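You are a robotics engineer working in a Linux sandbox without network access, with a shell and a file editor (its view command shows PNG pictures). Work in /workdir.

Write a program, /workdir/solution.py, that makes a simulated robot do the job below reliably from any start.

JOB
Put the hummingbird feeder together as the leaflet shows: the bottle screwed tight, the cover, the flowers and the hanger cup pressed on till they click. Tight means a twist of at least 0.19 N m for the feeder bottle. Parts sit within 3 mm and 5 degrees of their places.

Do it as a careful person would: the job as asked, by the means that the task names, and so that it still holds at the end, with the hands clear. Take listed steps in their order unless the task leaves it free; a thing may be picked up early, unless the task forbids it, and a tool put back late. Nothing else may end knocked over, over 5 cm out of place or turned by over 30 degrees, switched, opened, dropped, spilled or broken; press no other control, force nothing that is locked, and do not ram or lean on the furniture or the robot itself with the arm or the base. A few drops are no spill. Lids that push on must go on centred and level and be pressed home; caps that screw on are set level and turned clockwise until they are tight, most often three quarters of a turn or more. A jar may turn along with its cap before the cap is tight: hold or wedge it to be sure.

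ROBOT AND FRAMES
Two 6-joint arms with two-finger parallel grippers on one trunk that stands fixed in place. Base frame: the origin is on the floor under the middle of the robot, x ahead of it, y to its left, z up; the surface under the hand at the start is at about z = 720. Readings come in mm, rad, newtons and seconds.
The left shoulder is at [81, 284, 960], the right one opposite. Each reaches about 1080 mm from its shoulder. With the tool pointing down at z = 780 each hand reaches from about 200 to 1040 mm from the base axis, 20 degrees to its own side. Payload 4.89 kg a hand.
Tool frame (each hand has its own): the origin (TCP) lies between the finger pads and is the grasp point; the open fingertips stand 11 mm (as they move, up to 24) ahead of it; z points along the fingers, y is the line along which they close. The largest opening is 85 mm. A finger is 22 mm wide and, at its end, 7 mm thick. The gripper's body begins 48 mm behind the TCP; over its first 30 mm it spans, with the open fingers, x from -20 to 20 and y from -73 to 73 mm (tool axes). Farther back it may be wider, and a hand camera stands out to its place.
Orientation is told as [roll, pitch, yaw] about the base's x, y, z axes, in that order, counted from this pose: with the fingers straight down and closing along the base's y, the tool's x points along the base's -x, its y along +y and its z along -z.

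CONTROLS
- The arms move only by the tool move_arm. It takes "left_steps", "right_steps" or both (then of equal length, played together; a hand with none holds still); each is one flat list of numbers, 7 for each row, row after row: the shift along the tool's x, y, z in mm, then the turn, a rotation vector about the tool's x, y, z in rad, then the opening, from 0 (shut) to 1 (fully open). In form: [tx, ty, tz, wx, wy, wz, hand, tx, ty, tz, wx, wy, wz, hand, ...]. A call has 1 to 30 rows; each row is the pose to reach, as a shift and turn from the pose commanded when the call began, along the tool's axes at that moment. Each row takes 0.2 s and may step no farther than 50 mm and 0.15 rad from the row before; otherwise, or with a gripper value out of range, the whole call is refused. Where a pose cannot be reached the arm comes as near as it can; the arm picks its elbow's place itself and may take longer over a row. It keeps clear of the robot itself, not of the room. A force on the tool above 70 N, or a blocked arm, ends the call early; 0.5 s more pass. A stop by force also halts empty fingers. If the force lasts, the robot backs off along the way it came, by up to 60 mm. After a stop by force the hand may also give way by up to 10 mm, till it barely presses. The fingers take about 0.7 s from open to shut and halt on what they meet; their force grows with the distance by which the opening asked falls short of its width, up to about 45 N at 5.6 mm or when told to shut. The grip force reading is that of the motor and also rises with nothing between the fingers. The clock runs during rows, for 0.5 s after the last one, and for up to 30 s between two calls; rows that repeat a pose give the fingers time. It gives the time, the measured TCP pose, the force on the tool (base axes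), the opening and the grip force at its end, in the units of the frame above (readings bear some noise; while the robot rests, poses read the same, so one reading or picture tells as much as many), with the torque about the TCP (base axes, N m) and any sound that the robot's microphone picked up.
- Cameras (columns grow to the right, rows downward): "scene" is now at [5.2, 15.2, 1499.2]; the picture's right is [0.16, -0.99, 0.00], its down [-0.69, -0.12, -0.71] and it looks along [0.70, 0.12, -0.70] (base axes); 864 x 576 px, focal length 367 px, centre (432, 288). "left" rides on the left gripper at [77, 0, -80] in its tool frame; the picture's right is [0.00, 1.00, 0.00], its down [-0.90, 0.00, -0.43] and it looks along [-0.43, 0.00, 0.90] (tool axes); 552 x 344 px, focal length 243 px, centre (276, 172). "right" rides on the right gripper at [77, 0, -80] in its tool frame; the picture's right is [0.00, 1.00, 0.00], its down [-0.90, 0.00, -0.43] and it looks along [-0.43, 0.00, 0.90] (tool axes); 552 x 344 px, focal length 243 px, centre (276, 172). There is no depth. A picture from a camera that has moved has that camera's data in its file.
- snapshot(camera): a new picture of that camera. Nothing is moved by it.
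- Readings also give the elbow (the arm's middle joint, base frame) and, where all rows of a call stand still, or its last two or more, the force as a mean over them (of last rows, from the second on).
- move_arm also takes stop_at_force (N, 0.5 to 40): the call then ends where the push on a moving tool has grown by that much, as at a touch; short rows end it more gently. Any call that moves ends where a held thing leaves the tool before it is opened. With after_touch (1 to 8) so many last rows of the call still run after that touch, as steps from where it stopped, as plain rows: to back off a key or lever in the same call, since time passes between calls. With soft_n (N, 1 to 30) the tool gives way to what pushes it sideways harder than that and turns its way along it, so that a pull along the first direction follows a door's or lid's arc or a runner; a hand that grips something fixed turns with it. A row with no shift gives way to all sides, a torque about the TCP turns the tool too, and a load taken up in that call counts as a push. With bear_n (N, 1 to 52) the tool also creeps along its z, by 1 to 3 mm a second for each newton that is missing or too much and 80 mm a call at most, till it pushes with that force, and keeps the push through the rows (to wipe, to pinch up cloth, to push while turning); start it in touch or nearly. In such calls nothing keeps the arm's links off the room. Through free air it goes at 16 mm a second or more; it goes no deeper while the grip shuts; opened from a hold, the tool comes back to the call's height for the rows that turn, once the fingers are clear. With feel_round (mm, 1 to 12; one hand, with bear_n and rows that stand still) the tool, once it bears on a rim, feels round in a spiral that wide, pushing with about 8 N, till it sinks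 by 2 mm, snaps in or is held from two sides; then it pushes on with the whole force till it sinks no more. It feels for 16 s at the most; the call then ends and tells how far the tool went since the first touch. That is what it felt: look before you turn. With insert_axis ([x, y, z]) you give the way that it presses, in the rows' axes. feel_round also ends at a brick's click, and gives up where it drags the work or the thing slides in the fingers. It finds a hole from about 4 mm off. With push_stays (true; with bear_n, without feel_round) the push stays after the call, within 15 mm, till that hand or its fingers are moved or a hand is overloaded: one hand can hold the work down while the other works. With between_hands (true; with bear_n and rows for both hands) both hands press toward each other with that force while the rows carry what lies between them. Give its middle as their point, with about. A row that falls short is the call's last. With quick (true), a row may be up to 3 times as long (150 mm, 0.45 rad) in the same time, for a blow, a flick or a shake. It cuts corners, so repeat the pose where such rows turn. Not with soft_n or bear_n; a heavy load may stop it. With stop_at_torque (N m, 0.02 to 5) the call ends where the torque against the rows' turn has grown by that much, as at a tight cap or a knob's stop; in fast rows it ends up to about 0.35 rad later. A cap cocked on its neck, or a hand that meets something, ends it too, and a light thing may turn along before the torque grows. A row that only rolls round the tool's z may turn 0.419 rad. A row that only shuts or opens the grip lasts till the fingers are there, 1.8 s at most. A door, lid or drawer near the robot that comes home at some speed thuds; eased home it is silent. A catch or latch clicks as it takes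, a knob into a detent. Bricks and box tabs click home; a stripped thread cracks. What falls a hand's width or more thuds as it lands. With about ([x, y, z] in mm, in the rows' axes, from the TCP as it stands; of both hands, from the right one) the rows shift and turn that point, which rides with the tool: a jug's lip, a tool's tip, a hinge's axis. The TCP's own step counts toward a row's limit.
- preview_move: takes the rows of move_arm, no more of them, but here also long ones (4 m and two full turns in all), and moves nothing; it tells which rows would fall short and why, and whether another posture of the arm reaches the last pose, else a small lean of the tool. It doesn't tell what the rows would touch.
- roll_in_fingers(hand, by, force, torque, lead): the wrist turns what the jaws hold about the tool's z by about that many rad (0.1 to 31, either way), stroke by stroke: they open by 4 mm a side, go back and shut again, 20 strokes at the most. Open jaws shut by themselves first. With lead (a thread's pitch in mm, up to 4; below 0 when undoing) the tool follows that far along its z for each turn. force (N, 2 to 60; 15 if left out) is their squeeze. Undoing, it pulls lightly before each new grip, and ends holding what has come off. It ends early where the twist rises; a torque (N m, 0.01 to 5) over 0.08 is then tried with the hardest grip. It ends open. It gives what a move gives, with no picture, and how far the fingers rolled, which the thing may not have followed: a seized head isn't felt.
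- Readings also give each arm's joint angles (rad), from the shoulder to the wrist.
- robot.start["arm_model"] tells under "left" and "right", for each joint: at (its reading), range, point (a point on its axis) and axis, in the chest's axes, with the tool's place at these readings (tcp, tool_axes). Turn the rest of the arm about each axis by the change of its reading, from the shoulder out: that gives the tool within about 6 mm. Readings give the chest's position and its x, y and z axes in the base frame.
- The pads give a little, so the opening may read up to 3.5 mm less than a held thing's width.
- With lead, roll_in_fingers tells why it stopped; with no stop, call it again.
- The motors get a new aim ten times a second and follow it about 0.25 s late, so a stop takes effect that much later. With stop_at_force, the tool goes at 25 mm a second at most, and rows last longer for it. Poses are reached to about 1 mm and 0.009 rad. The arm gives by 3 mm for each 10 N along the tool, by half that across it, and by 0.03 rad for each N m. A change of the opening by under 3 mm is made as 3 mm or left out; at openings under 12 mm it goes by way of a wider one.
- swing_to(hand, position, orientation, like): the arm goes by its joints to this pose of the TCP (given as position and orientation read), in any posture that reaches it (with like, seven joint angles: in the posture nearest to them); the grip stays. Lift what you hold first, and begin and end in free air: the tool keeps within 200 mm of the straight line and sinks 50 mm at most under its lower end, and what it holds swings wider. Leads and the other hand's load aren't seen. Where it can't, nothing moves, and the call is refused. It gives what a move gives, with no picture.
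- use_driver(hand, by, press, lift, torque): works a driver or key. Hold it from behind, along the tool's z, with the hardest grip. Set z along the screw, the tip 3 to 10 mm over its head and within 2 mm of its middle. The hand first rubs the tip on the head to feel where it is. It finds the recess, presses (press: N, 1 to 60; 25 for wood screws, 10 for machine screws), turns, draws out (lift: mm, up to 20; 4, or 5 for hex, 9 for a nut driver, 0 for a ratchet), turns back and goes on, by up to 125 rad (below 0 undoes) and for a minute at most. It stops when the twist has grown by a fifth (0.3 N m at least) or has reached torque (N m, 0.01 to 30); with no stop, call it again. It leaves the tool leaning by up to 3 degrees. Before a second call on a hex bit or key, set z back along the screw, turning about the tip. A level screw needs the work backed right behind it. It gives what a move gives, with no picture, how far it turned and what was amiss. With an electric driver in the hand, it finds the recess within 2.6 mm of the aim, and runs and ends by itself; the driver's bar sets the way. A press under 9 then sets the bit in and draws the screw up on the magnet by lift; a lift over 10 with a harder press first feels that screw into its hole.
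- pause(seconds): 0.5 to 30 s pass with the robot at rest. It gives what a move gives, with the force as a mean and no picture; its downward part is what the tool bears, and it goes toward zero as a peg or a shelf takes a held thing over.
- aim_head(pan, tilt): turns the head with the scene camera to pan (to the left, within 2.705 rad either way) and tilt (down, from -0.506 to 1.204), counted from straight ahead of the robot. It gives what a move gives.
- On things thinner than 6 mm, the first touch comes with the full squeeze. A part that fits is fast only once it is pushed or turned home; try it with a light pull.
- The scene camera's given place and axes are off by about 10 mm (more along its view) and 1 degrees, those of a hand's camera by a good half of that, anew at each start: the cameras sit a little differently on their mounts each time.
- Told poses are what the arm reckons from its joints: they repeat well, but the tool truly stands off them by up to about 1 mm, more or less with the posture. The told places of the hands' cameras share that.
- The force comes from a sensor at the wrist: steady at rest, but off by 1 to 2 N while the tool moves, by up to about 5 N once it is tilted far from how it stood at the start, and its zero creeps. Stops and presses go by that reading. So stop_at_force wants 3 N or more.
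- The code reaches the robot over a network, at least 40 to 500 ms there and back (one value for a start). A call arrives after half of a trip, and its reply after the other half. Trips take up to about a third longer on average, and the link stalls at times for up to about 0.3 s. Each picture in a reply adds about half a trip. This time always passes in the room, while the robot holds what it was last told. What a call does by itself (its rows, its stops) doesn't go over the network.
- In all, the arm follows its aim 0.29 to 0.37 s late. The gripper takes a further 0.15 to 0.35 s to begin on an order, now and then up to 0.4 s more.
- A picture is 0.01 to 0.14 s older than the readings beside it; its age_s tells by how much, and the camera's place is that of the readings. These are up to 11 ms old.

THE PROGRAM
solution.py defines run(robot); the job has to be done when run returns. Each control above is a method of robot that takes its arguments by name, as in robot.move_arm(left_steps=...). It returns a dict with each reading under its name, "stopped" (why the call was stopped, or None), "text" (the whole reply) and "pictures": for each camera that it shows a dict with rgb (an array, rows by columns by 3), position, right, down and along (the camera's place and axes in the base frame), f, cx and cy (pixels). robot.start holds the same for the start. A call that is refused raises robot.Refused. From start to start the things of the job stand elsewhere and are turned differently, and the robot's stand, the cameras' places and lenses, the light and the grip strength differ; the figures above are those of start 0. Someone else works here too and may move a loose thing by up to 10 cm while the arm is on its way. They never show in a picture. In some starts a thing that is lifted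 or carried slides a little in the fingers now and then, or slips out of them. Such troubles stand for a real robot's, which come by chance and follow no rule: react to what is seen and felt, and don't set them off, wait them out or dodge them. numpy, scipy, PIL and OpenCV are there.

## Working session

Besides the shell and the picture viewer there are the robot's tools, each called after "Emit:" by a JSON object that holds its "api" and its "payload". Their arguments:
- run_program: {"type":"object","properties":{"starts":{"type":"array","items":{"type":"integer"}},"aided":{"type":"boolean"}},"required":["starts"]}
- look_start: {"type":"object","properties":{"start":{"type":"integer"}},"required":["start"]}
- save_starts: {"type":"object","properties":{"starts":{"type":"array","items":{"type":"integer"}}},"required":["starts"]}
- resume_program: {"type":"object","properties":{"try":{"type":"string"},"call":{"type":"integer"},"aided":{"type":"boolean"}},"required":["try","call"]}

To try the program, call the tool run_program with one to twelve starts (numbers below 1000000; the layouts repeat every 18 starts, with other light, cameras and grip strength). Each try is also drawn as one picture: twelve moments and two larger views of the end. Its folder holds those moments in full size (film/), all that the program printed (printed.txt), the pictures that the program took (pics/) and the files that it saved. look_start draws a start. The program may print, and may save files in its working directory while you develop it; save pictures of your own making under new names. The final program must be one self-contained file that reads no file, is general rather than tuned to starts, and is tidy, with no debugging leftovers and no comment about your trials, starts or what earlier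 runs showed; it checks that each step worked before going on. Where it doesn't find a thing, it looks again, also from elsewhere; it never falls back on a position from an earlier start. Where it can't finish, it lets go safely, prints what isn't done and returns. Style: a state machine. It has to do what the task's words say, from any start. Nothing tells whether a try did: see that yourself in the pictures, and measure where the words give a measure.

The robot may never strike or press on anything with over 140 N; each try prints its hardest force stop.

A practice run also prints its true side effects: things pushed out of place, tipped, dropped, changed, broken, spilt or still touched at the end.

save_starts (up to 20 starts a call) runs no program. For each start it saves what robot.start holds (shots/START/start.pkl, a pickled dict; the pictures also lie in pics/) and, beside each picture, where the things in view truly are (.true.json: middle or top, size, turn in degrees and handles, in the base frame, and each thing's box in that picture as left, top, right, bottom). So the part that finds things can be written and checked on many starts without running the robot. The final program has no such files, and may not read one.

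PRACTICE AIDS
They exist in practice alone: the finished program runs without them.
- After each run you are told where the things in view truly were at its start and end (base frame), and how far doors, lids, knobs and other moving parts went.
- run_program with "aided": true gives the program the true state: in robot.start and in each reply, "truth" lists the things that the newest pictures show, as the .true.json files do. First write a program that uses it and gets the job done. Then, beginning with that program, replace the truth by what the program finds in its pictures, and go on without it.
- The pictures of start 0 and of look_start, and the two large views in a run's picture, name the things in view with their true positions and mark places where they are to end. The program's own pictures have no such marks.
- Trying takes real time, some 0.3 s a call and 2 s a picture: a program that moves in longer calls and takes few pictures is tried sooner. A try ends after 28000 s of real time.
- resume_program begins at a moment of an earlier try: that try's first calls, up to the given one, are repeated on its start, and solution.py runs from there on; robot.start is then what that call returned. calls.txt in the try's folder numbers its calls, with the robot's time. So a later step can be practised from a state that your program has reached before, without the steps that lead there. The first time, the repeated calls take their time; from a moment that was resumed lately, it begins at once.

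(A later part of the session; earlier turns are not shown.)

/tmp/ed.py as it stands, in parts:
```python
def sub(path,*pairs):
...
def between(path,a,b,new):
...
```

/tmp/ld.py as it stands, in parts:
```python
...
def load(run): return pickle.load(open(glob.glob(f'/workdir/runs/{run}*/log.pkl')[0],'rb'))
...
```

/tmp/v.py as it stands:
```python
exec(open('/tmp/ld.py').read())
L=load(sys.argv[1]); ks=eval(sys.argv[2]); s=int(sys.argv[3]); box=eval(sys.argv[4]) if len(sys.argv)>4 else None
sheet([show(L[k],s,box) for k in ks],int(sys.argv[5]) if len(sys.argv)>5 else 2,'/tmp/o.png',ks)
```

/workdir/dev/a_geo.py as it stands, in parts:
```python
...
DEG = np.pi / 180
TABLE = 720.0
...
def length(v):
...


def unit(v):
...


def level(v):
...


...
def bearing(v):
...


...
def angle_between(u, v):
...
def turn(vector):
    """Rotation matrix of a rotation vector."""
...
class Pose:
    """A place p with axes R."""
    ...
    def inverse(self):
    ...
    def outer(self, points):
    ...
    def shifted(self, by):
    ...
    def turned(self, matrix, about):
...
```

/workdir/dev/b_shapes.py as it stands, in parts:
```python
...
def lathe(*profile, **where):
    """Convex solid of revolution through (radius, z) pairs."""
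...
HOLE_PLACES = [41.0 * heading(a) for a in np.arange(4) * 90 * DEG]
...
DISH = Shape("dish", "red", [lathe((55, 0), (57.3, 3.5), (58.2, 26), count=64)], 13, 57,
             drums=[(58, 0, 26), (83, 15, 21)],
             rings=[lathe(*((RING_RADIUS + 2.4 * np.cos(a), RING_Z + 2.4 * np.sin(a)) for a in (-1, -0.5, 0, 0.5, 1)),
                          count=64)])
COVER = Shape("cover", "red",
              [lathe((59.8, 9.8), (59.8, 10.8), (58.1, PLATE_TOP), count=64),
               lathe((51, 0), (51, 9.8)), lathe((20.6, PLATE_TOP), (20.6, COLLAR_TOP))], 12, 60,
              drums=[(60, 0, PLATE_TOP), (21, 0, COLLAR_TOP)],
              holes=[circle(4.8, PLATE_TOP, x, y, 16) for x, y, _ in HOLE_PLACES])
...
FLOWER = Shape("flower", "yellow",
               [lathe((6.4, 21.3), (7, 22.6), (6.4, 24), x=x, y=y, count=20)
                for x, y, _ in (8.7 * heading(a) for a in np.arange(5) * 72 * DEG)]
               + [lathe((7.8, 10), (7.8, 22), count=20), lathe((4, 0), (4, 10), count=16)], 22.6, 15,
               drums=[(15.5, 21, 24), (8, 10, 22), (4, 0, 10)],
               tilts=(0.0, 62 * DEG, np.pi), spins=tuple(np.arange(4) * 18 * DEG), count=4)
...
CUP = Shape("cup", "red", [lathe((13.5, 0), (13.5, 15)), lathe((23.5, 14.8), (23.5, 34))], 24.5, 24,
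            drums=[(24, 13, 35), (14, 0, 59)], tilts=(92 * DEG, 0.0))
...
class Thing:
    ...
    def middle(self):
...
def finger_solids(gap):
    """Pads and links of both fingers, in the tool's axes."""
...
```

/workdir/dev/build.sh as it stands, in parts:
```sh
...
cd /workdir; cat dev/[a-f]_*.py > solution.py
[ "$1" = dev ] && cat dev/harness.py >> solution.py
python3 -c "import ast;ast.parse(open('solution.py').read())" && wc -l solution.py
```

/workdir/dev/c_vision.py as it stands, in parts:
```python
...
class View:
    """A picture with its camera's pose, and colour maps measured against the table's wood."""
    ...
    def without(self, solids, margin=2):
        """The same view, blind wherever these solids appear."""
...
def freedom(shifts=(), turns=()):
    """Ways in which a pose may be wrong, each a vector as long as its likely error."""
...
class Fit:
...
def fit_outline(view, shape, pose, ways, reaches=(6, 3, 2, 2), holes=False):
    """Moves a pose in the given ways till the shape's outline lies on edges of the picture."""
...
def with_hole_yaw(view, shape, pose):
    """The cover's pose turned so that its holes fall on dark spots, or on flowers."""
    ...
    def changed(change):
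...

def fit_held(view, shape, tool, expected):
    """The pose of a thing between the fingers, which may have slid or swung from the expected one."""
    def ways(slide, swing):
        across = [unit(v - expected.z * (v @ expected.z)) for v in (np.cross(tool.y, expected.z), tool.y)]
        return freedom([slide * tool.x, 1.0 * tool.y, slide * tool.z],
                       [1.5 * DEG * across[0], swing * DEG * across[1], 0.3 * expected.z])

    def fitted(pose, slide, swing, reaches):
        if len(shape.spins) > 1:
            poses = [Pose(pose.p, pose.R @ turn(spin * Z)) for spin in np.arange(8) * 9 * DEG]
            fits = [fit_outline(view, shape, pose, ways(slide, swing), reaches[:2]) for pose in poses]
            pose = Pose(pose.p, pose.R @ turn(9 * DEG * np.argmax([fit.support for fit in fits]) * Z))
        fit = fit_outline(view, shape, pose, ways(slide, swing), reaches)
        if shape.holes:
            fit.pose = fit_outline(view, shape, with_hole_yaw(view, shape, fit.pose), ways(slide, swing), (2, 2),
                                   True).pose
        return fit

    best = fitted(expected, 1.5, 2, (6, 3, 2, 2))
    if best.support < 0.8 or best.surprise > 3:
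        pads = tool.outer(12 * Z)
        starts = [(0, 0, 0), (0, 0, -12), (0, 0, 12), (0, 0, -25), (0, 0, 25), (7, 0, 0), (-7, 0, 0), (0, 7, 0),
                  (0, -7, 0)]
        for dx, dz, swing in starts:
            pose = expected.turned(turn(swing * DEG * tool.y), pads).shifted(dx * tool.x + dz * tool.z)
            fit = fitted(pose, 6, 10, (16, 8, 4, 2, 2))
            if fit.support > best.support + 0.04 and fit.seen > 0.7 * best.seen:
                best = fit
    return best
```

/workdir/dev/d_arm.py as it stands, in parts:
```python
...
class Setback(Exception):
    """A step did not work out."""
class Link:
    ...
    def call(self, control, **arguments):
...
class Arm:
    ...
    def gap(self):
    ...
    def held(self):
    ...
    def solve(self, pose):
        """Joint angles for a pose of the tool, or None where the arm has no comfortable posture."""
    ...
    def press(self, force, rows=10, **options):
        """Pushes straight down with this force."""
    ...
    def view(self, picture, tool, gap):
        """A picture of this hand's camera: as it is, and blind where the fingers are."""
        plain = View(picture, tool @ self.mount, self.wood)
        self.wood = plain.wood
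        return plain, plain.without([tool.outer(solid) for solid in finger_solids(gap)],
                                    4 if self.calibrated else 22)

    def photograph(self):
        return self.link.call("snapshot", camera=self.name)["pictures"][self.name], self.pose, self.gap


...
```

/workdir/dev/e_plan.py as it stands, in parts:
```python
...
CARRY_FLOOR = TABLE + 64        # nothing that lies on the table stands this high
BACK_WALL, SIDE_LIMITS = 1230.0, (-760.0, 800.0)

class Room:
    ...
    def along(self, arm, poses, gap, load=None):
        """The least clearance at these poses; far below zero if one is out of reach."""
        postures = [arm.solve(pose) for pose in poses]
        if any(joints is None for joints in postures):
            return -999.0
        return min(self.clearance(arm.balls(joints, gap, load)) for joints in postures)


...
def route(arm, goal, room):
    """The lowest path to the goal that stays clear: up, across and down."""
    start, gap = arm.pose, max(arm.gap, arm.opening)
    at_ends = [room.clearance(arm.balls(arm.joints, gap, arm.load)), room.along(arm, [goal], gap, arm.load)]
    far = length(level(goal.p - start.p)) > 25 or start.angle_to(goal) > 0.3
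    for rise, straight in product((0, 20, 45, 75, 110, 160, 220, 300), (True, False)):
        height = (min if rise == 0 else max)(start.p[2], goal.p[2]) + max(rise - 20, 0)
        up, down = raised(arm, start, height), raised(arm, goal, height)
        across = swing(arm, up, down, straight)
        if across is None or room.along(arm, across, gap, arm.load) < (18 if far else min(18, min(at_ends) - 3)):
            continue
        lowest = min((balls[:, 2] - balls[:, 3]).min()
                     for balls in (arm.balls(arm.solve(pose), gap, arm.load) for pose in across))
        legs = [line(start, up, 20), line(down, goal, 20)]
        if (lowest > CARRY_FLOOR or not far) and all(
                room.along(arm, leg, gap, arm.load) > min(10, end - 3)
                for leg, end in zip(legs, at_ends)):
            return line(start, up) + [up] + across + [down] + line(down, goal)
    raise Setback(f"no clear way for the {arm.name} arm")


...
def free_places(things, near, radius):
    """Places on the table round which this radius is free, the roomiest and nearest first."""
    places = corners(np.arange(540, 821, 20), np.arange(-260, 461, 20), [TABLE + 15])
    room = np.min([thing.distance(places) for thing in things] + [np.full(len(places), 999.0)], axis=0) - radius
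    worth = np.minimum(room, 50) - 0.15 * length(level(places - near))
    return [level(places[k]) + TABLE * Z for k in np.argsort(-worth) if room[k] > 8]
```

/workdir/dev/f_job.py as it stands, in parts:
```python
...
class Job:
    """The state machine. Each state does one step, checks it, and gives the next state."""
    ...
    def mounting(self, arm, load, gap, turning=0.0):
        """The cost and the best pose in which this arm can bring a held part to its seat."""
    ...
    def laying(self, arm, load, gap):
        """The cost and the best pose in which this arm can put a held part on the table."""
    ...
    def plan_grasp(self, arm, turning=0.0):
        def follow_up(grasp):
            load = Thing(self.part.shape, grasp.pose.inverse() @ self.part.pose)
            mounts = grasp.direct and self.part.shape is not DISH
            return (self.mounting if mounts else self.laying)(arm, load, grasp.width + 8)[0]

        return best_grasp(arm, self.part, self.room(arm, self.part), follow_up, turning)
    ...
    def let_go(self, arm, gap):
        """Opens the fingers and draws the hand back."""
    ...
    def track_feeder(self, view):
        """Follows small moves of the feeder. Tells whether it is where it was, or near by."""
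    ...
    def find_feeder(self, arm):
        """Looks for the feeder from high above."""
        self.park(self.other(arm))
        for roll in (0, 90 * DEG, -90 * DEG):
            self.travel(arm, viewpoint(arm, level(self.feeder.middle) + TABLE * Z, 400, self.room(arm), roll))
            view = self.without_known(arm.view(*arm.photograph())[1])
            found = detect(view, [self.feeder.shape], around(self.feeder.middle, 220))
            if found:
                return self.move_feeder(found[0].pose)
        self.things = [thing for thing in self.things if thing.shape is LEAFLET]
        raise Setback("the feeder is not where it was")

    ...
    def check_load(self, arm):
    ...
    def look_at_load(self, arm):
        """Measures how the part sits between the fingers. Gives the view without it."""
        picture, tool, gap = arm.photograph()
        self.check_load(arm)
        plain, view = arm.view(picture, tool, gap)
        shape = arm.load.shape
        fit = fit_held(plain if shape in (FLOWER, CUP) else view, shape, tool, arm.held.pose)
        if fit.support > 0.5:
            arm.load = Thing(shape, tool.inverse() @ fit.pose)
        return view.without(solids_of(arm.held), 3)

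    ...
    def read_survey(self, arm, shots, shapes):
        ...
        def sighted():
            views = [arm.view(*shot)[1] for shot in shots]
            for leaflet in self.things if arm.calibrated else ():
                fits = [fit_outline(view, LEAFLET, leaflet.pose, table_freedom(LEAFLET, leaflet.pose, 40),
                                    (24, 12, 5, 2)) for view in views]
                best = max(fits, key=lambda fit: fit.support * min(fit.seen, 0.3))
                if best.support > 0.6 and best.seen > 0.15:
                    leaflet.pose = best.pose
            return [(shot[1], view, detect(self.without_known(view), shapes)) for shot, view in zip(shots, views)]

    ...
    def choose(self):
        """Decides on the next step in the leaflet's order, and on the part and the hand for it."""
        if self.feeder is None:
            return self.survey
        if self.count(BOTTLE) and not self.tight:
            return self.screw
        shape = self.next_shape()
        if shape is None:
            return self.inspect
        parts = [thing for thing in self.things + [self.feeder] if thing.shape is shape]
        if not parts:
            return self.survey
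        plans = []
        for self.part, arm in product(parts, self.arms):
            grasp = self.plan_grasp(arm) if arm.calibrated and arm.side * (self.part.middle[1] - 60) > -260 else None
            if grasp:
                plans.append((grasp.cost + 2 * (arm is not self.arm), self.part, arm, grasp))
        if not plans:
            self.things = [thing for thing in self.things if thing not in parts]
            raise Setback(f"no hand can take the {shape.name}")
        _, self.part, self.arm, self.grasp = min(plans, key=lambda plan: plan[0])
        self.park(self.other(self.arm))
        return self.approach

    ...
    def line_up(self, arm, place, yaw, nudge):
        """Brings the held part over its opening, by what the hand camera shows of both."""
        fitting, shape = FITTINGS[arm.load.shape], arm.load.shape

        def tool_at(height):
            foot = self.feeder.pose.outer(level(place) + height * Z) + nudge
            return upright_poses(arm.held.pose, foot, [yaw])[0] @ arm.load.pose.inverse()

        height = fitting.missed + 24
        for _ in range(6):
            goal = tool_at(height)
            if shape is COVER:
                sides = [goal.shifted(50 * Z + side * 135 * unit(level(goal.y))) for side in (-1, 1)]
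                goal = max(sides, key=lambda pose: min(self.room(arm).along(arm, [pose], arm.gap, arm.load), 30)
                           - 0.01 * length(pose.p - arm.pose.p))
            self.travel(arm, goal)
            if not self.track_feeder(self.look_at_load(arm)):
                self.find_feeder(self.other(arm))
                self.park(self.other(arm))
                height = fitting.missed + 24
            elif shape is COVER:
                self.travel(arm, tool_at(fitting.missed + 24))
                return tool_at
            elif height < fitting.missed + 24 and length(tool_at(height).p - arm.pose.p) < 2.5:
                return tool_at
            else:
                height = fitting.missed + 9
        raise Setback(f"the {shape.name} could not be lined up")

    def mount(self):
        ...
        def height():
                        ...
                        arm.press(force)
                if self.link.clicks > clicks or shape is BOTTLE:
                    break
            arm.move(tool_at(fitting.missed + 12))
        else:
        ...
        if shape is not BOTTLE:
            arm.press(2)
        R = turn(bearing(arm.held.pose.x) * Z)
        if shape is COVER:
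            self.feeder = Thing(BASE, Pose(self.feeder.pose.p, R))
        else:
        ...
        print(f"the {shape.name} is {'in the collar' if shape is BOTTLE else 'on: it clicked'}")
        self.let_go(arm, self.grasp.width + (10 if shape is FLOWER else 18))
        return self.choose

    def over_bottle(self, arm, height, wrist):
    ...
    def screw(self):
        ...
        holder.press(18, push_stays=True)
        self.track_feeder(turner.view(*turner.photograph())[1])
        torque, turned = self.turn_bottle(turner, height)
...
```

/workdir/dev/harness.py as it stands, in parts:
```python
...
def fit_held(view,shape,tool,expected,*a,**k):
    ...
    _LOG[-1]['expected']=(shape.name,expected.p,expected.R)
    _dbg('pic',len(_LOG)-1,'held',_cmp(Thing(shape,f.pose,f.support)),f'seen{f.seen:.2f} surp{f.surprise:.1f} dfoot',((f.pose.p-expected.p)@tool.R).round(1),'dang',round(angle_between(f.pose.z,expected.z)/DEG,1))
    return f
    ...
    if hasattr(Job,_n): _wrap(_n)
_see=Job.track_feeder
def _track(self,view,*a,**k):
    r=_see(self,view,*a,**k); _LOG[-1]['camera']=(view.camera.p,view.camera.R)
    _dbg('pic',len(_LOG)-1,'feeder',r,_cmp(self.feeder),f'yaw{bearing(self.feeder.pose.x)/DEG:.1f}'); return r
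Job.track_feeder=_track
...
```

View /tmp/o.png

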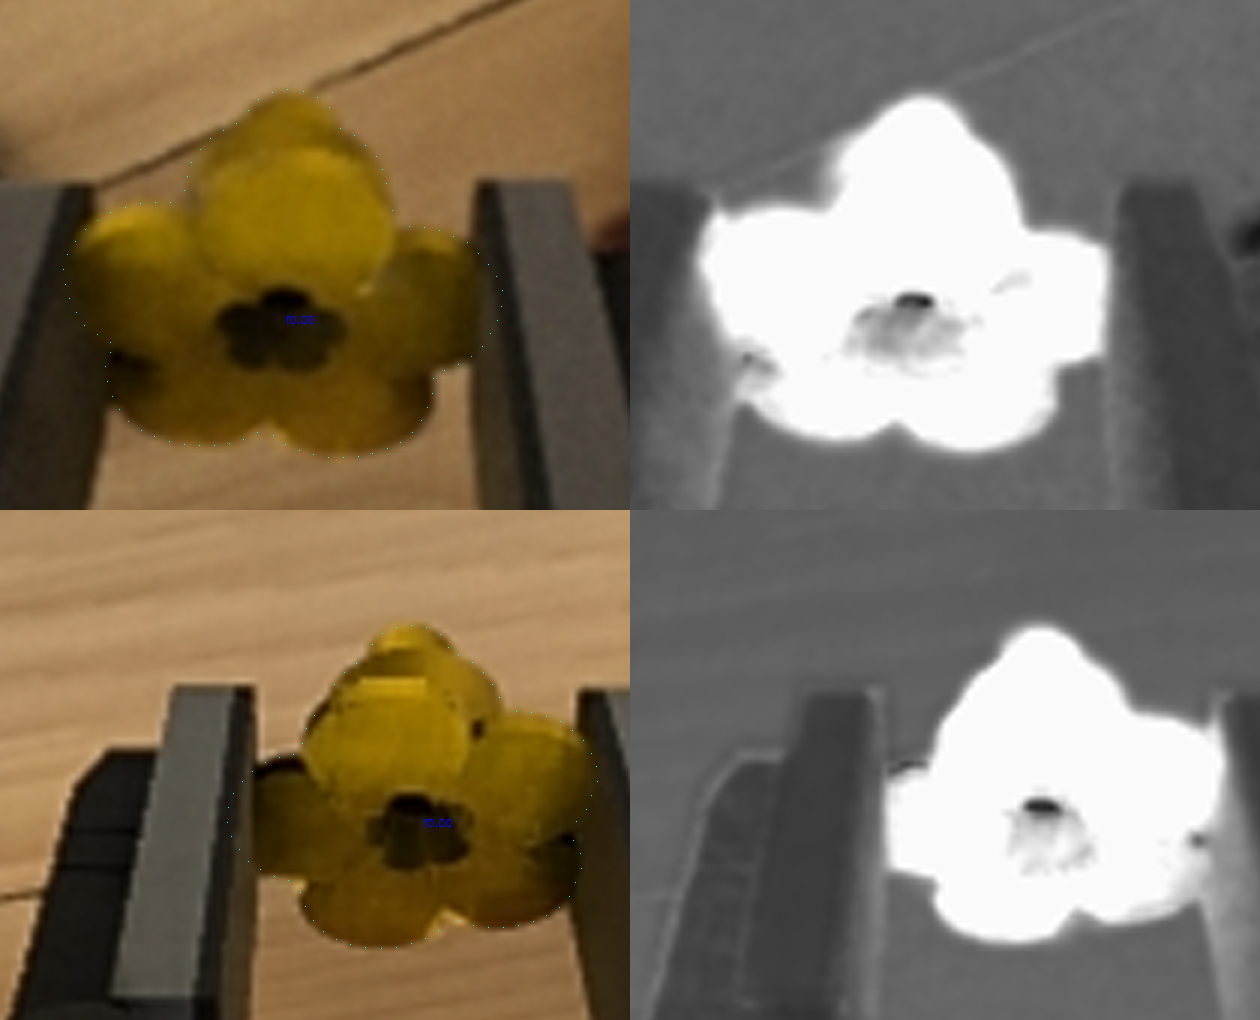

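```bash
cd /workdir; python3 - <<'E'
exec(open('/tmp/ed.py').read())
sub('b_shapes.py','''[lathe((6.4, 21.3), (7, 22.6), (6.4, 24), x=x, y=y, count=20)''','''[lathe((6.3, 21.3), (6.9, 22.6), (6.3, 24), x=x, y=y, count=20)''',
 'lathe((4, 0), (4, 10), count=16)','lathe((2, 0), (3.9, 2.5), (3.9, 10), count=16)')
between('c_vision.py','def fit_held',None,'''def fit_held(view, shape, tool, expected):
    """The pose of a thing between the fingers, which may have slid or swung from the expected one."""
    def ways(shift, slide, swing):
        across = [unit(v - expected.z * (v @ expected.z)) for v in (np.cross(tool.y, expected.z), tool.y)]
        return freedom([shift * unit(np.cross(tool.y, Z)), 0.7 * tool.y, slide * Z],
                       [1.5 * DEG * across[0], swing * DEG * across[1]]
                       + [0.3 * expected.z] * (shape in (FLOWER, COVER)))

    def fitted(pose, ways, reaches):
        if shape is FLOWER:
            poses = [Pose(pose.p, pose.R @ turn(spin * DEG * Z)) for spin in range(-36, 36, 9)]
            pose = max(poses, key=lambda pose: fit_outline(view, shape, pose, ways, reaches[:2]).support)
        fit = fit_outline(view, shape, pose, ways, reaches)
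        if shape is COVER:
            fit.pose = fit_outline(view, shape, with_hole_yaw(view, shape, fit.pose), ways, (2, 2), True).pose
        return fit

    best = fitted(expected, ways(1.5, 0.15 if shape is FLOWER else 0.7, 2), (6, 3, 2, 2))
    if best.support < 0.7 or best.surprise > 3.5:
        pads = tool.outer(12 * Z)
        for sunk, swing in [(0, 0), (0, -12), (0, 12), (0, -25), (0, 25), (6, 0), (-6, 0), (14, 0)]:
            pose = expected.turned(turn(swing * DEG * tool.y), pads).shifted(-sunk * Z)
            fit = fitted(pose, ways(3, 6, 10), (16, 8, 4, 2, 2))
            if fit.support > best.support + 0.04 and fit.seen > 0.7 * best.seen:
                best = fit
    return best


''')
sub('d_arm.py','''        """A picture of this hand's camera: as it is, and blind where the fingers are."""
        plain = View(picture, tool @ self.mount, self.wood)
        self.wood = plain.wood
        return plain, plain.without([tool.outer(solid) for solid in finger_solids(gap)],
                                    4 if self.calibrated else 22)

    def photograph(self):
        return self.link.call("snapshot", camera=self.name)["pictures"][self.name], self.pose, self.gap
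''','''        """A picture of this hand's camera, blind where the fingers are."""
        view = View(picture, tool @ self.mount, self.wood)
        self.wood = view.wood
        return view.without([tool.outer(solid) for solid in finger_solids(gap)], 3)

    def photograph(self):
        return self.link.call("snapshot", camera=self.name)["pictures"][self.name], self.pose, self.gap

    def look(self):
        return self.view(*self.photograph())
''')
s=open('/workdir/dev/f_job.py').read()
s=s.replace('arm.view(*arm.photograph())[1]','arm.look()').replace('turner.view(*turner.photograph())[1]','turner.look()').replace('arm.view(*shot)[1]','arm.view(*shot)')
open('/workdir/dev/f_job.py','w').write(s)
sub('e_plan.py','''    far = length(level(goal.p - start.p)) > 25''','''    if arm.solve(goal) is None:
        raise Setback(f"the {arm.name} arm can't get there")
    if arm.solve(start) is None:
        at_ends[0] = OUT_OF_REACH
    far = length(level(goal.p - start.p)) > 25''',
'''(18 if far else min(18, min(at_ends) - 3))''','''(18 if far else np.clip(min(at_ends) - 3, -5, 18))''',
'return -999.0','return OUT_OF_REACH','BACK_WALL, SIDE_LIMITS','OUT_OF_REACH = -999.0\nBACK_WALL, SIDE_LIMITS',
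'''    worth = np.minimum(room, 50) - 0.15 * length(level(places - near))''','''    worth = np.minimum(room, 35) - 0.15 * length(level(places - near))''')
sub('f_job.py','''        picture, tool, gap = arm.photograph()
        self.check_load(arm)
        plain, view = arm.view(picture, tool, gap)
        shape = arm.load.shape
        fit = fit_held(plain if shape in (FLOWER, CUP) else view, shape, tool, arm.held.pose)
        if fit.support > 0.5:
            arm.load = Thing(shape, tool.inverse() @ fit.pose)
''','''        view = arm.look()
        self.check_load(arm)
        fit = fit_held(view, arm.load.shape, arm.pose, arm.held.pose)
        if fit.support > 0.5:
            arm.load = Thing(arm.load.shape, arm.pose.inverse() @ fit.pose)
''','''            mounts = grasp.direct and self.part.shape is not DISH
            return (self.mounting if mounts else self.laying)(arm, load, grasp.width + 8)[0]
''','''            if grasp.direct and self.part.shape is not DISH:
                cost = self.mounting(arm, load, grasp.width + 8)[0]
                if cost < np.inf:
                    return cost
                grasp.direct = False
                return 30 + self.laying(arm, load, grasp.width + 8)[0]
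            return self.laying(arm, load, grasp.width + 8)[0]
''','''        for self.part, arm in product(parts, self.arms):
            grasp = self.plan_grasp(arm) if arm.calibrated and arm.side * (self.part.middle[1] - 60) > -260 else None
            if grasp:
                plans.append((grasp.cost + 2 * (arm is not self.arm), self.part, arm, grasp))
''','''        pairs = [(part, arm) for part, arm in product(parts, self.arms) if arm.calibrated]
        for self.part, arm in sorted(pairs, key=lambda pair: length(pair[0].middle - pair[1].base)):
            grasp = self.plan_grasp(arm)
            if grasp:
                plans.append((grasp.cost, self.part, arm, grasp))
                if grasp.direct and grasp.cost < 20:
                    break
''','''            self.check_load(arm)
            if height() < inside''','''            if height() > fitting.entered + 1.5 and shape is not COVER:
                arm.press(10)
                arm.press(2, 5)
            self.check_load(arm)
            if height() < inside''','''        R = turn(bearing(arm.held.pose.x) * Z)
''','''        self.track_feeder(self.look_at_load(arm))
        R = turn(bearing(arm.held.pose.x) * Z)
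''','''        self.let_go(arm, self.grasp.width + (10 if shape is FLOWER else 18))
''','''        self.let_go(arm, self.grasp.width + (10 if shape is FLOWER else 18))
        self.track_feeder(arm.look())
''')
sub('harness.py',"""round(angle_between(f.pose.z,expected.z)/DEG,1))""","""round(angle_between(f.pose.z,expected.z)/DEG,1),'foot',f.pose.p.round(1))
    _T['foot']=(f.pose.p,tool,shape)""","""f'yaw{bearing(self.feeder.pose.x)/DEG:.1f}'); return r""","""f'yaw{bearing(self.feeder.pose.x)/DEG:.1f}',_off(self)); return r""",
"_see=Job.track_feeder","""def _off(job):
    if not _T.get('foot'): return ''
    p,tool,shape=_T.pop('foot'); hs=job.feeder.pose.outer(np.array(HOLE_PLACES if shape is FLOWER else [0*X]))
    d=min((level(p-h) for h in hs),key=length); a=unit(level(tool.x))
    return f'off x{d@a:.2f} y{d@np.cross(Z,a):.2f} z{p[2]-TABLE:.1f}'
_see=Job.track_feeder""")
E
dev/build.sh dev; cat > /tmp/tr <<'E'
#!/bin/bash
# tr RUN [from-regex]: condensed trace
grep -hv "^[0-9]* t[0-9.]* move_arm [a-z]* n[0-9]* {} .*gap[0-9.]*  $" /workdir/runs/$1*/trace.txt | sed -e 's/stopped in row/STOP/; s/(\(left\|right\) hand): the force on the tool changed.*//; s/move_arm //; s/stop_at_force/saf/; s/^   # //; s/dish with cover/base/; s/  */ /g' | sed -n "${2:-1},${3:-\$}p" | cut -c1-170
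E
chmod +x /tmp/tr
```

```text
1792 solution.py
```

Emit:
{"api": "run_program", "payload": {"starts": [20], "aided": true}}

```text
start 20: the program ran to its end; ended at 894 s after 336 calls; force stops 0; side effects: hf bottle on the floor; picture: runs/019_start20/film.png
truly, at the start (base frame, mm): feeder dish middle [791.0, 122.0, 733.0], turned -118.0 degrees; feeder cover middle [582.0, 233.0, 736.0], turned 150.0 degrees; feeder flower middle [627.0, 14.0, 732.0], turned -56.0 degrees; feeder flower middle [912.0, -231.0, 732.0], turned -18.0 degrees; feeder flower middle [763.0, -250.0, 732.0], turned -86.0 degrees; feeder flower middle [613.0, -238.0, 732.0], turned -41.0 degrees; feeder bottle middle [833.0, -338.0, 748.0], turned 65.0 degrees; hanger cup middle [796.0, 435.0, 744.0], turned -42.0 degrees; flower block middle [675.0, -165.0, 729.0], turned -90.0 degrees
truly, at the end (base frame, mm): feeder dish middle [745.0, 102.0, 733.0], turned -141.0 degrees; feeder cover middle [745.0, 102.0, 756.0], turned 129.0 degrees; feeder flower middle [704.0, 106.0, 754.0], turned -55.0 degrees; feeder flower middle [749.0, 143.0, 754.0], turned 36.0 degrees; feeder flower middle [741.0, 61.0, 754.0], turned -80.0 degrees; feeder flower middle [786.0, 98.0, 754.0], turned -40.0 degrees; feeder bottle middle [490.0, -564.0, 27.0], turned -160.0 degrees; hanger cup middle [796.0, 435.0, 744.0], turned -42.0 degrees
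pick: the cover is not between the fingers
the cover is on: it clicked
the flower is on: it clicked
the flower is on: it clicked
the flower is on: it clicked
the flower is on: it clicked
mount: the bottle could not be lined up
mount: the bottle could not be lined up
mount: the bottle could not be lined up
not done: the bottle is not screwed tight; the hanger cup is not on
```

```bash
cd /workdir; /tmp/tr 019 15 150
```

```text
STATE choose cpu21
STATE approach cpu21
pic 11 det dish [790.8 122.9 733. ] tilt0.0 s0.82 ERR[-0.2 0.9 0. ] truetilt0
STATE pick cpu21
35 t107.5 left n13 {'saf': 7} p[791.2, 179.5, 756.7] F[-0.4, 0.2, 0.9] Tz-0.01 gap18.9 
STATE lay_down cpu21
40 t117.5 left n9 {'saf': 5} p[761.5, 151.8, 756.6] F[0.0, 0.5, 0.3] Tz-0.03 gap4.0 STOP 9 
STATE choose cpu21
STATE approach cpu22
pic 12 det cover [581.6 233. 736.5] tilt0.0 s0.92 ERR[-0.4 0. 0.5] truetilt0
STATE pick cpu22
48 t132.4 left n12 {'saf': 7} p[583.3, 232.7, 758.5] F[-0.4, 0.6, 0.3] Tz0.01 gap61.5 
PRINT pick: the cover is not between the fingers
STATE recover cpu22
STATE choose cpu22
STATE approach cpu22
pic 13 det cover [539.4 261.2 736.5] tilt0.0 s0.91 ERR[-0.6 0.2 0.5] truetilt0
pic 14 det cover [539.2 261.1 736.5] tilt0.0 s0.91 ERR[-0.8 0.1 0.5] truetilt0
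STATE pick cpu23
58 t149.2 left n12 {'saf': 7} p[541.4, 261.5, 757.9] F[-0.2, 0.4, 0.0] Tz0.0 gap62.4 
pic 15 held cover [545.5 260.9 814. ] tilt0.2 s0.98 ERR[-0.5 -0.1 0. ] truetilt0 seen0.77 surp0.3 dfoot [-0.1 0.2 0.3] dang 0.2 foot [545.5 260.9 797.5]
STATE mount cpu23
pic 16 held cover [784.8 227.7 835.5] tilt0.3 s0.80 ERR[-0.2 -0.3 -0.5] truetilt0 seen0.77 surp0.3 dfoot [-0.1 0. 0.3] dang 0.4 foot [784.9 227.7 819. ]
pic 16 feeder True dish [740.2 102. 733. ] tilt0.0 s0.00 ERR[0.2 1. 0. ] truetilt0 yaw-21.0 off x-1.35 y-133.47 z99.0
67 t165.2 left n8 {'saf': 5} p[742.7, 100.6, 778.4] F[-0.8, 0.5, 3.2] Tz-0.04 gap40.3 
68 t168.0 left n10 {'bear_n': 42} p[743.6, 100.4, 777.0] F[-10.2, 3.1, 41.8] Tz-0.06 gap40.3 ['heard: snap']
69 t170.8 left n10 {'bear_n': 2} p[742.4, 101.0, 777.5] F[0.1, 0.4, 0.5] Tz-0.01 gap40.3 
pic 17 held cover [740. 102.1 755.9] tilt0.2 s0.95 ERR[-0. 0.1 -0.1] truetilt0 seen0.78 surp0.9 dfoot [ 0.2 -0. -0.6] dang 0.2 foot [740. 102.1 739.4]
pic 17 feeder True dish [740.2 102.1 733. ] tilt0.0 s0.00 ERR[0.2 0.1 0. ] truetilt0 yaw-20.0 off x0.18 y0.01 z19.4
PRINT the cover is on: it clicked
pic 18 feeder True base [740.2 101.8 755.8] tilt0.0 s0.00 ERR[ 0.2 -0.2 -0.2] truetilt0 yaw-5.1 
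STATE choose cpu23
STATE approach cpu29
pic 19 det flower [ 611.1 -237.4 732. ] tilt0.0 s0.87 ERR[-1.9 0.6 0. ] truetilt0
pic 20 det flower [ 611.7 -237.6 732. ] tilt0.0 s0.90 ERR[-1.3 0.4 0. ] truetilt0
STATE pick cpu31
82 t203.5 right n13 {'saf': 7} p[611.3, -237.1, 757.5] F[0.1, 0.4, 0.1] Tz-0.01 gap46.4 
pic 21 held flower [ 603.7 -237.5 809.8] tilt0.4 s0.90 ERR[-2.3 0.5 -0.2] truetilt1 seen0.64 surp1.0 dfoot [ 0.7 0.1 -0.1] dang 0.5 foot [ 603.8 -237.5 797.8]
STATE mount cpu31
pic 22 held flower [782.6 97.2 788.8] tilt0.3 s0.88 ERR[-2.4 0.2 -0.2] truetilt0 seen0.64 surp0.5 dfoot [ 0. -0. -0.] dang 0.1 foot [782.6 97.3 776.8]
pic 22 feeder True base [738.5 102.2 755.8] tilt0.0 s0.00 ERR[-1.5 0.2 -0.2] truetilt0 yaw-4.7 off x-3.16 y1.59 z56.8
pic 23 held flower [779.4 98.6 773.5] tilt0.3 s0.85 ERR[-2.6 0.6 -0.5] truetilt0 seen0.64 surp1.2 dfoot [ 0.1 -0.1 -0.1] dang 0.5 foot [779.4 98.6 761.5]
pic 23 feeder True base [738.7 102. 755.8] tilt0.0 s0.00 ERR[-1.3 0. -0.2] truetilt0 yaw-4.6 off x0.18 y0.13 z41.5
92 t219.7 right n10 {'saf': 4} p[781.0, 98.8, 780.8] F[0.1, -0.2, 0.8] Tz0.02 gap28.3 STOP 10 
93 t222.5 right n10 {'bear_n': 20} p[781.5, 99.2, 779.7] F[-3.0, -3.3, 20.1] Tz0.02 gap28.3 ['heard: snap']
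94 t225.3 right n10 {'bear_n': 2} p[781.5, 99.1, 779.7] F[0.2, -0.3, 2.8] Tz0.0 gap28.3 
pic 24 held flower [780.9 99.2 754.1] tilt0.9 s0.60 ERR[-2.1 0.2 0.1] truetilt0 seen0.66 surp0.9 dfoot [ 0.2 0.2 -0.1] dang 1.2 foot [780.8 99.3 742.1]
pic 24 feeder True base [740.7 102.5 755.8] tilt0.0 s0.00 ERR[-1.3 0.5 -0.2] truetilt0 yaw-4.3 off x0.77 y0.06 z22.1
PRINT the flower is on: it clicked
pic 25 feeder True base [740.7 102.6 755.8] tilt0.0 s0.00 ERR[-1.3 0.6 -0.2] truetilt0 yaw-4.5 
STATE choose cpu31
STATE approach cpu32
pic 26 det flower [626.1 13.5 732. ] tilt0.0 s0.87 ERR[-0.9 -0.5 0. ] truetilt0
pic 27 det flower [626.4 13.6 732. ] tilt0.0 s0.90 ERR[-0.6 -0.4 0. ] truetilt0
STATE pick cpu34
107 t254.2 left n13 {'saf': 7} p[626.0, 13.6, 757.3] F[0.3, -0.4, 0.7] Tz-0.01 gap45.6 
pic 28 held flower [618.4 14.2 809.1] tilt0.1 s0.88 ERR[-1.6 0.2 0.1] truetilt0 seen0.64 surp1.9 dfoot [0.5 0.1 0.2] dang 0.6 foot [618.4 14.2 797.1]
STATE mount cpu34
pic 29 held flower [700. 105.2 789. ] tilt0.6 s0.89 ERR[-2. 0.2 -0. ] truetilt0 seen0.64 surp2.4 dfoot [ 0.2 0. -0.4] dang 0.6 foot [700.2 105.2 777. ]
pic 29 feeder True base [741.9 102.4 755.8] tilt0.0 s0.00 ERR[-0.1 0.4 -0.2] truetilt0 yaw-4.8 off x0.90 y0.54 z57.0
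pic 30 held flower [700.7 105.4 772.9] tilt0.1 s0.92 ERR[-1.3 0.4 0.9] truetilt1 seen0.64 surp2.3 dfoot [ 0.2 -0. -0.4] dang 0.0 foot [700.7 105.4 760.9]
pic 30 feeder True base [742. 102.4 755.8] tilt0.0 s0.00 ERR[-0. 0.4 -0.2] truetilt0 yaw-4.5 off x0.39 y0.18 z40.9
117 t268.6 left n10 {'saf': 4} p[702.2, 105.1, 780.9] F[0.6, 0.0, 1.5] Tz0.0 gap29.2 STOP 9 
118 t271.4 left n10 {'bear_n': 20} p[702.8, 105.0, 779.6] F[-4.2, 2.1, 19.0] Tz0.0 gap29.2 ['heard: snap']
119 t274.2 left n10 {'bear_n': 2} p[702.9, 105.0, 779.7] F[0.9, -0.3, 0.9] Tz0.01 gap29.2 
pic 31 held flower [702.1 105.2 754.6] tilt1.4 s0.81 ERR[-0.9 0.2 0.6] truetilt0 seen0.63 surp1.0 dfoot [-0.7 0. 0.2] dang 1.4 foot [702.4 105.2 742.6]
pic 31 feeder True base [744.1 101.9 755.8] tilt0.0 s0.00 ERR[ 0.1 -0.1 -0.2] truetilt0 yaw18.5 off x2.33 y-16.28 z22.6
PRINT the flower is on: it clicked
pic 32 feeder True base [743.7 101.8 755.8] tilt0.0 s0.00 ERR[-0.3 -0.2 -0.2] truetilt0 yaw-4.7 
STATE choose cpu34
STATE approach cpu39
pic 33 det bottle [ 832.6 -336.7 747.5] tilt90.0 s0.81 ERR[-0.4 1.3 -0.5] truetilt90
pic 33 det flower [ 761.7 -248.5 732. ] tilt0.0 s0.82 ERR[-1.3 1.5 0. ] truetilt0
STATE pick cpu39
130 t301.3 right n12 {'saf': 7} p[761.1, -247.7, 756.9] F[0.1, -0.1, 0.1] Tz0.0 gap46.0 
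pic 34 held flower [ 760.2 -242.6 810.5] tilt0.8 s0.92 ERR[-0.8 2.4 0.5] truetilt1 seen0.65 surp1.1 dfoot [ 0.2 -0. 0.1] dang 0.4 foot [ 760.2 -242.4 798.5]
STATE mount cpu39
pic 35 held flower [739.5 61.5 785.8] tilt2.0 s0.85 ERR[-1.5 2.5 -0.2] truetilt0 seen0.65 surp1.1 dfoot [-0. -0.1 -0. ] dang 1.8 foot [739.5 61.1 773.8]
pic 35 feeder True base [742.7 103.1 755.8] tilt0.0 s0.00 ERR[-1.3 1.1 -0.2] truetilt0 yaw-4.5 off x-1.10 y0.40 z53.8
pic 36 held flower [739.9 61.7 773.6] tilt1.8 s0.88 ERR[-1.1 1.7 -0.4] truetilt2 seen0.68 surp1.5 dfoot [ 0.3 -0.1 -0.1] dang 2.0 foot [739.6 61.9 761.6]
pic 36 feeder True base [742.7 102.8 755.8] tilt0.0 s0.00 ERR[-1.3 0.8 -0.2] truetilt0 yaw-4.4 off x-0.06 y-0.02 z41.6
140 t316.5 right n10 {'saf': 4} p[739.0, 62.6, 779.6] F[0.2, 0.1, -0.3] Tz0.01 gap29.2 STOP 10 
141 t319.3 right n10 {'bear_n': 2} p[739.3, 62.4, 779.7] F[1.1, -0.3, 2.7] Tz0.01 gap29.2 
pic 37 held flower [742.3 56.1 749.6] tilt3.1 s0.72 ERR[ 0.3 -3.9 -5.4] truetilt2 seen0.74 surp2.7 dfoot [-6. -0.2 6.1] dang 3.2 foot [742.8 55.8 737.6]
pic 37 feeder False base [742.7 102.8 755.8] tilt0.0 s0.00 ERR[-2.3 1.8 -1.2] truetilt1 yaw-4.4 off x-6.95 y-0.70 z17.6
PRINT the flower is on: it clicked
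pic 38 feeder True base [742.7 102.2 755.8] tilt0.0 s0.00 ERR[-1.3 1.2 -0.2] truetilt0 yaw-4.4 
STATE choose cpu40
STATE approach cpu41
pic 39 det bottle [ 852.8 -347. 747.5] tilt90.0 s0.62 ERR[19.8 -9. -0.5] truetilt90
pic 39 det flower [ 910.5 -230. 732. ] tilt0.0 s0.88 ERR[-1.5 1. 0. ] truetilt0
STATE pick cpu41
151 t337.4 right n13 {'saf': 7} p[909.9, -229.9, 757.3] F[0.2, 0.1, -0.2] Tz0.0 gap46.4 
pic 40 held flower [ 902.8 -230.3 810.1] tilt0.2 s0.94 ERR[-2.2 0.7 0.1] truetilt0 seen0.68 surp1.0 dfoot [0.5 0.1 0.1] dang 0.2 foot [ 902.9 -230.3 798.1]
STATE mount cpu41
pic 41 held flower [745.7 143.1 787.5] tilt1.3 s0.87 ERR[-2.3 -0.9 -0.5] truetilt0 seen0.67 surp0.7 dfoot [ 0.4 0.2 -0. ] dang 1.2 foot [745.5 143. 775.5]
pic 41 feeder True base [742.7 101.1 755.8] tilt0.0 s0.00 ERR[-1.3 0.1 -0.2] truetilt0 yaw-4.9 off x-0.44 y-1.23 z55.5
pic 42 held flower [746.5 141. 772.7] tilt1.1 s0.82 ERR[-1.5 -1. -0.3] truetilt1 seen0.68 surp0.6 dfoot [ 0.1 -0.2 -0. ] dang 0.9 foot [746.7 141. 760.7]
pic 42 feeder True base [743. 101. 755.8] tilt0.0 s0.00 ERR[-1. -0. -0.2] truetilt0 yaw-5.0 off x0.60 y0.61 z40.7
161 t353.9 right n10 {'saf': 4} p[747.6, 141.7, 779.8] F[-0.3, -0.6, -0.2] Tz0.0 gap29.2 STOP 10 
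162 t356.7 right n10 {'bear_n': 2} p[747.6, 142.1, 779.3] F[-0.1, -0.2, 2.7] Tz-0.01 gap29.2 
pic 43 held flower [747.5 142. 753.8] tilt3.2 s0.58 ERR[-1.5 -1. -0.2] truetilt0 seen0.69 surp2.1 dfoot [ 0.5 -0.7 -0.2] dang 3.3 foot [747.7 141.4 741.8]
pic 43 feeder True base [743.6 102.2 755.8] tilt0.0 s0.00 ERR[-1.4 0.2 -0.2] truetilt0 yaw-23.2 off x6.03 y-10.57 z21.8
PRINT the flower is on: it clicked
pic 44 feeder True base [743.1 102.3 755.8] tilt0.0 s0.00 ERR[-1.9 0.3 -0.2] truetilt0 yaw0.4 
STATE choose cpu42
STATE approach cpu42
pic 45 det bottle [ 831.8 -336.8 747.5] tilt90.0 s0.86 ERR[-1.2 1.2 -0.5] truetilt90
STATE pick cpu43
172 t374.0 right n12 {'saf': 7} p[860.9, -350.7, 747.5] F[-0.4, 0.1, 0.7] Tz0.01 gap72.9 
pic 46 held bottle [ 840.8 -341.5 827.2] tilt91.0 s0.71 ERR[-0.2 0.5 1.2] truetilt90 seen0.40 surp2.4 dfoot [ 0.9 0.3 -3.1] dang 1.1 foot [ 768.4 -307.7 828.6]
STATE lay_down cpu43
178 t386.7 right n9 {'saf': 5} p[554.6, -8.7, 749.2] F[-0.2, 0.2, 0.5] Tz0.01 gap55.2 STOP 9 
STATE choose cpu43
STATE approach cpu43
pic 47 det bottle [540.5 18.9 747.5] tilt90.0 s0.85 ERR[-0.5 -0.1 -0.5] truetilt90
STATE pick cpu43
186 t401.3 right n13 {'saf': 7} p[555.0, -9.8, 749.0] F[-1.1, 0.2, 0.9] Tz-0.12 gap72.9 
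pic 48 held bottle [555.7 -9.6 825.8] tilt90.9 s0.71 ERR[-0.3 0.4 0.8] truetilt90 seen0.52 surp1.5 dfoot [ 1.6 -0.2 -1.3] dang 0.8 foot [518.9 61.4 827.1]
STATE mount cpu44
pic 49 held bottle [741.8 101.4 876.9] tilt0.3 s0.56 ERR[-2.2 -0.6 0.9] truetilt1 seen0.51 surp2.0 dfoot [ 0. -0. -1.6] dang 0.4 foot [741.8 101.7 796.9]
pic 49 feeder False base [743.1 102.3 755.8] tilt0.0 s0.00 ERR[-1.9 0.3 -0.2] truetilt0 yaw0.4 off x1.41 y-0.20 z76.9
pic 50 det base [745.1 102.2 755.8] tilt0.0 s0.63 ERR[ 0.1 0.2 -0.2] truetilt0
pic 51 held bottle [745. 100.8 876.5] tilt0.4 s0.55 ERR[-3. -1.2 1.5] truetilt1 seen0.49 surp1.7 dfoot [-0.1 0. -1.3] dang 0.2 foot [745.5 100.6 796.5]
pic 51 feeder False base [745.1 102.2 755.8] tilt0.0 s0.00 ERR[ 0.1 0.2 -0.2] truetilt0 yaw-11.9 off x0.49 y1.61 z76.5
pic 52 det base [744.5 102.2 755.8] tilt0.0 s0.63 ERR[-0.5 0.2 -0.2] truetilt0
pic 53 held bottle [743.3 103. 879.5] tilt0.2 s0.61 ERR[-3.7 -1. 2.5] truetilt0 seen0.49 surp0.1 dfoot [ 0. -0. -0.1] dang 0.0 foot [743.4 103.3 799.5]
pic 53 feeder False base [744.5 102.2 755.8] tilt0.0 s0.00 ERR[-0.5 0.2 -0.2] truetilt0 yaw-3.5 off x0.41 y-1.55 z79.5
pic 54 det base [744.9 102.2 755.8] tilt0.0 s0.63 ERR[-0.1 0.2 -0.2] truetilt0
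pic 55 held bottle [746.7 101.7 877.5] tilt0.0 s0.58 ERR[-3.3 -1.3 2.5] truetilt0 seen0.49 surp0.3 dfoot [-0. 0.1 -0.1] dang 0.1 foot [746.7 101.7 797.5]
pic 55 feeder False base [744.9 102.2 755.8] tilt0.0 s0.00 ERR[-0.1 0.2 -0.2] truetilt0 yaw-1.8 off x-1.32 y1.26 z77.5
pic 56 det base [744.5 102.2 755.8] tilt0.0 s0.64 ERR[-0.5 0.2 -0.2] truetilt0
pic 57 held bottle [744.2 103.1 875.5] tilt0.5 s0.58 ERR[-2.8 -0.9 1.5] truetilt0 seen0.49 surp0.4 dfoot [ 0. -0. 0.1] dang 0.4 foot [743.7 102.8 795.5]
pic 57 feeder False base [744.5 102.2 755.8] tilt0.0 s0.00 ERR[-0.5 0.2 -0.2] truetilt0 yaw-1.9 off x0.45 y-0.88 z75.5
pic 58 det base [744.1 102.4 755.8] tilt0.0 s0.63 ERR[-0.9 0.4 -0.2] truetilt0
pic 59 held bottle [743.7 101.5 876.4] tilt0.4 s0.58 ERR[-3.3 -1.5 2.4] truetilt0 seen0.50 surp1.3 dfoot [-0.1 0. -1.2] dang 0.2 foot [743.5 101. 796.4]
```

```bash
cd /workdir; /tmp/tr 019 151 | grep -v "^pic" | head -50; python3 /tmp/v.py 019 "[46,48,49,50]" 1 None
```

```text
PRINT mount: the bottle could not be lined up
STATE recover cpu45
STATE lay_down cpu45
228 t549.7 right n8 {'saf': 5} p[554.4, -6.3, 749.9] F[-0.7, 0.4, 1.0] Tz-0.11 gap55.2 STOP 8 
STATE choose cpu45
STATE approach cpu46
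STATE pick cpu46
236 t563.2 right n13 {'saf': 7} p[554.4, -6.0, 747.6] F[-1.2, 0.1, 1.3] Tz-0.14 gap72.0 
STATE mount cpu46
PRINT mount: the bottle could not be lined up
STATE recover cpu47
STATE lay_down cpu47
279 t713.5 right n9 {'saf': 5} p[553.8, -5.4, 747.9] F[-0.8, 0.3, 1.6] Tz-0.12 gap55.2 STOP 9 
STATE choose cpu48
STATE approach cpu48
STATE pick cpu48
287 t726.9 right n13 {'saf': 7} p[553.3, -5.1, 748.1] F[-0.8, 0.4, 1.3] Tz-0.1 gap72.9 
STATE mount cpu48
PRINT mount: the bottle could not be lined up
STATE finish cpu50
330 t875.7 right n30 {'saf': 5} p[449.6, -599.9, 936.8] F[-0.5, 0.2, -0.1] Tz0.01 gap55.2 
331 t882.5 right n30 {'saf': 5} p[449.1, -598.8, 794.7] F[-0.5, 0.2, 0.0] Tz0.02 gap55.2 
332 t886.1 right n16 {'saf': 5} p[449.9, -599.5, 731.7] F[0.2, 0.5, -0.6] Tz-0.02 gap55.2 STOP 15 
333 t887.5 right n1 {} p[449.5, -598.4, 731.6] F[-0.6, 3.0, -0.7] Tz-0.03 gap70.8 ['heard: thud, thud, thud']
334 t888.9 right n3 {} p[449.4, -599.5, 761.9] F[0.2, 0.2, -0.3] Tz-0.01 gap70.8 ['heard: thud']
PRINT not done: the bottle is not screwed tight; the hanger cup is not on
```

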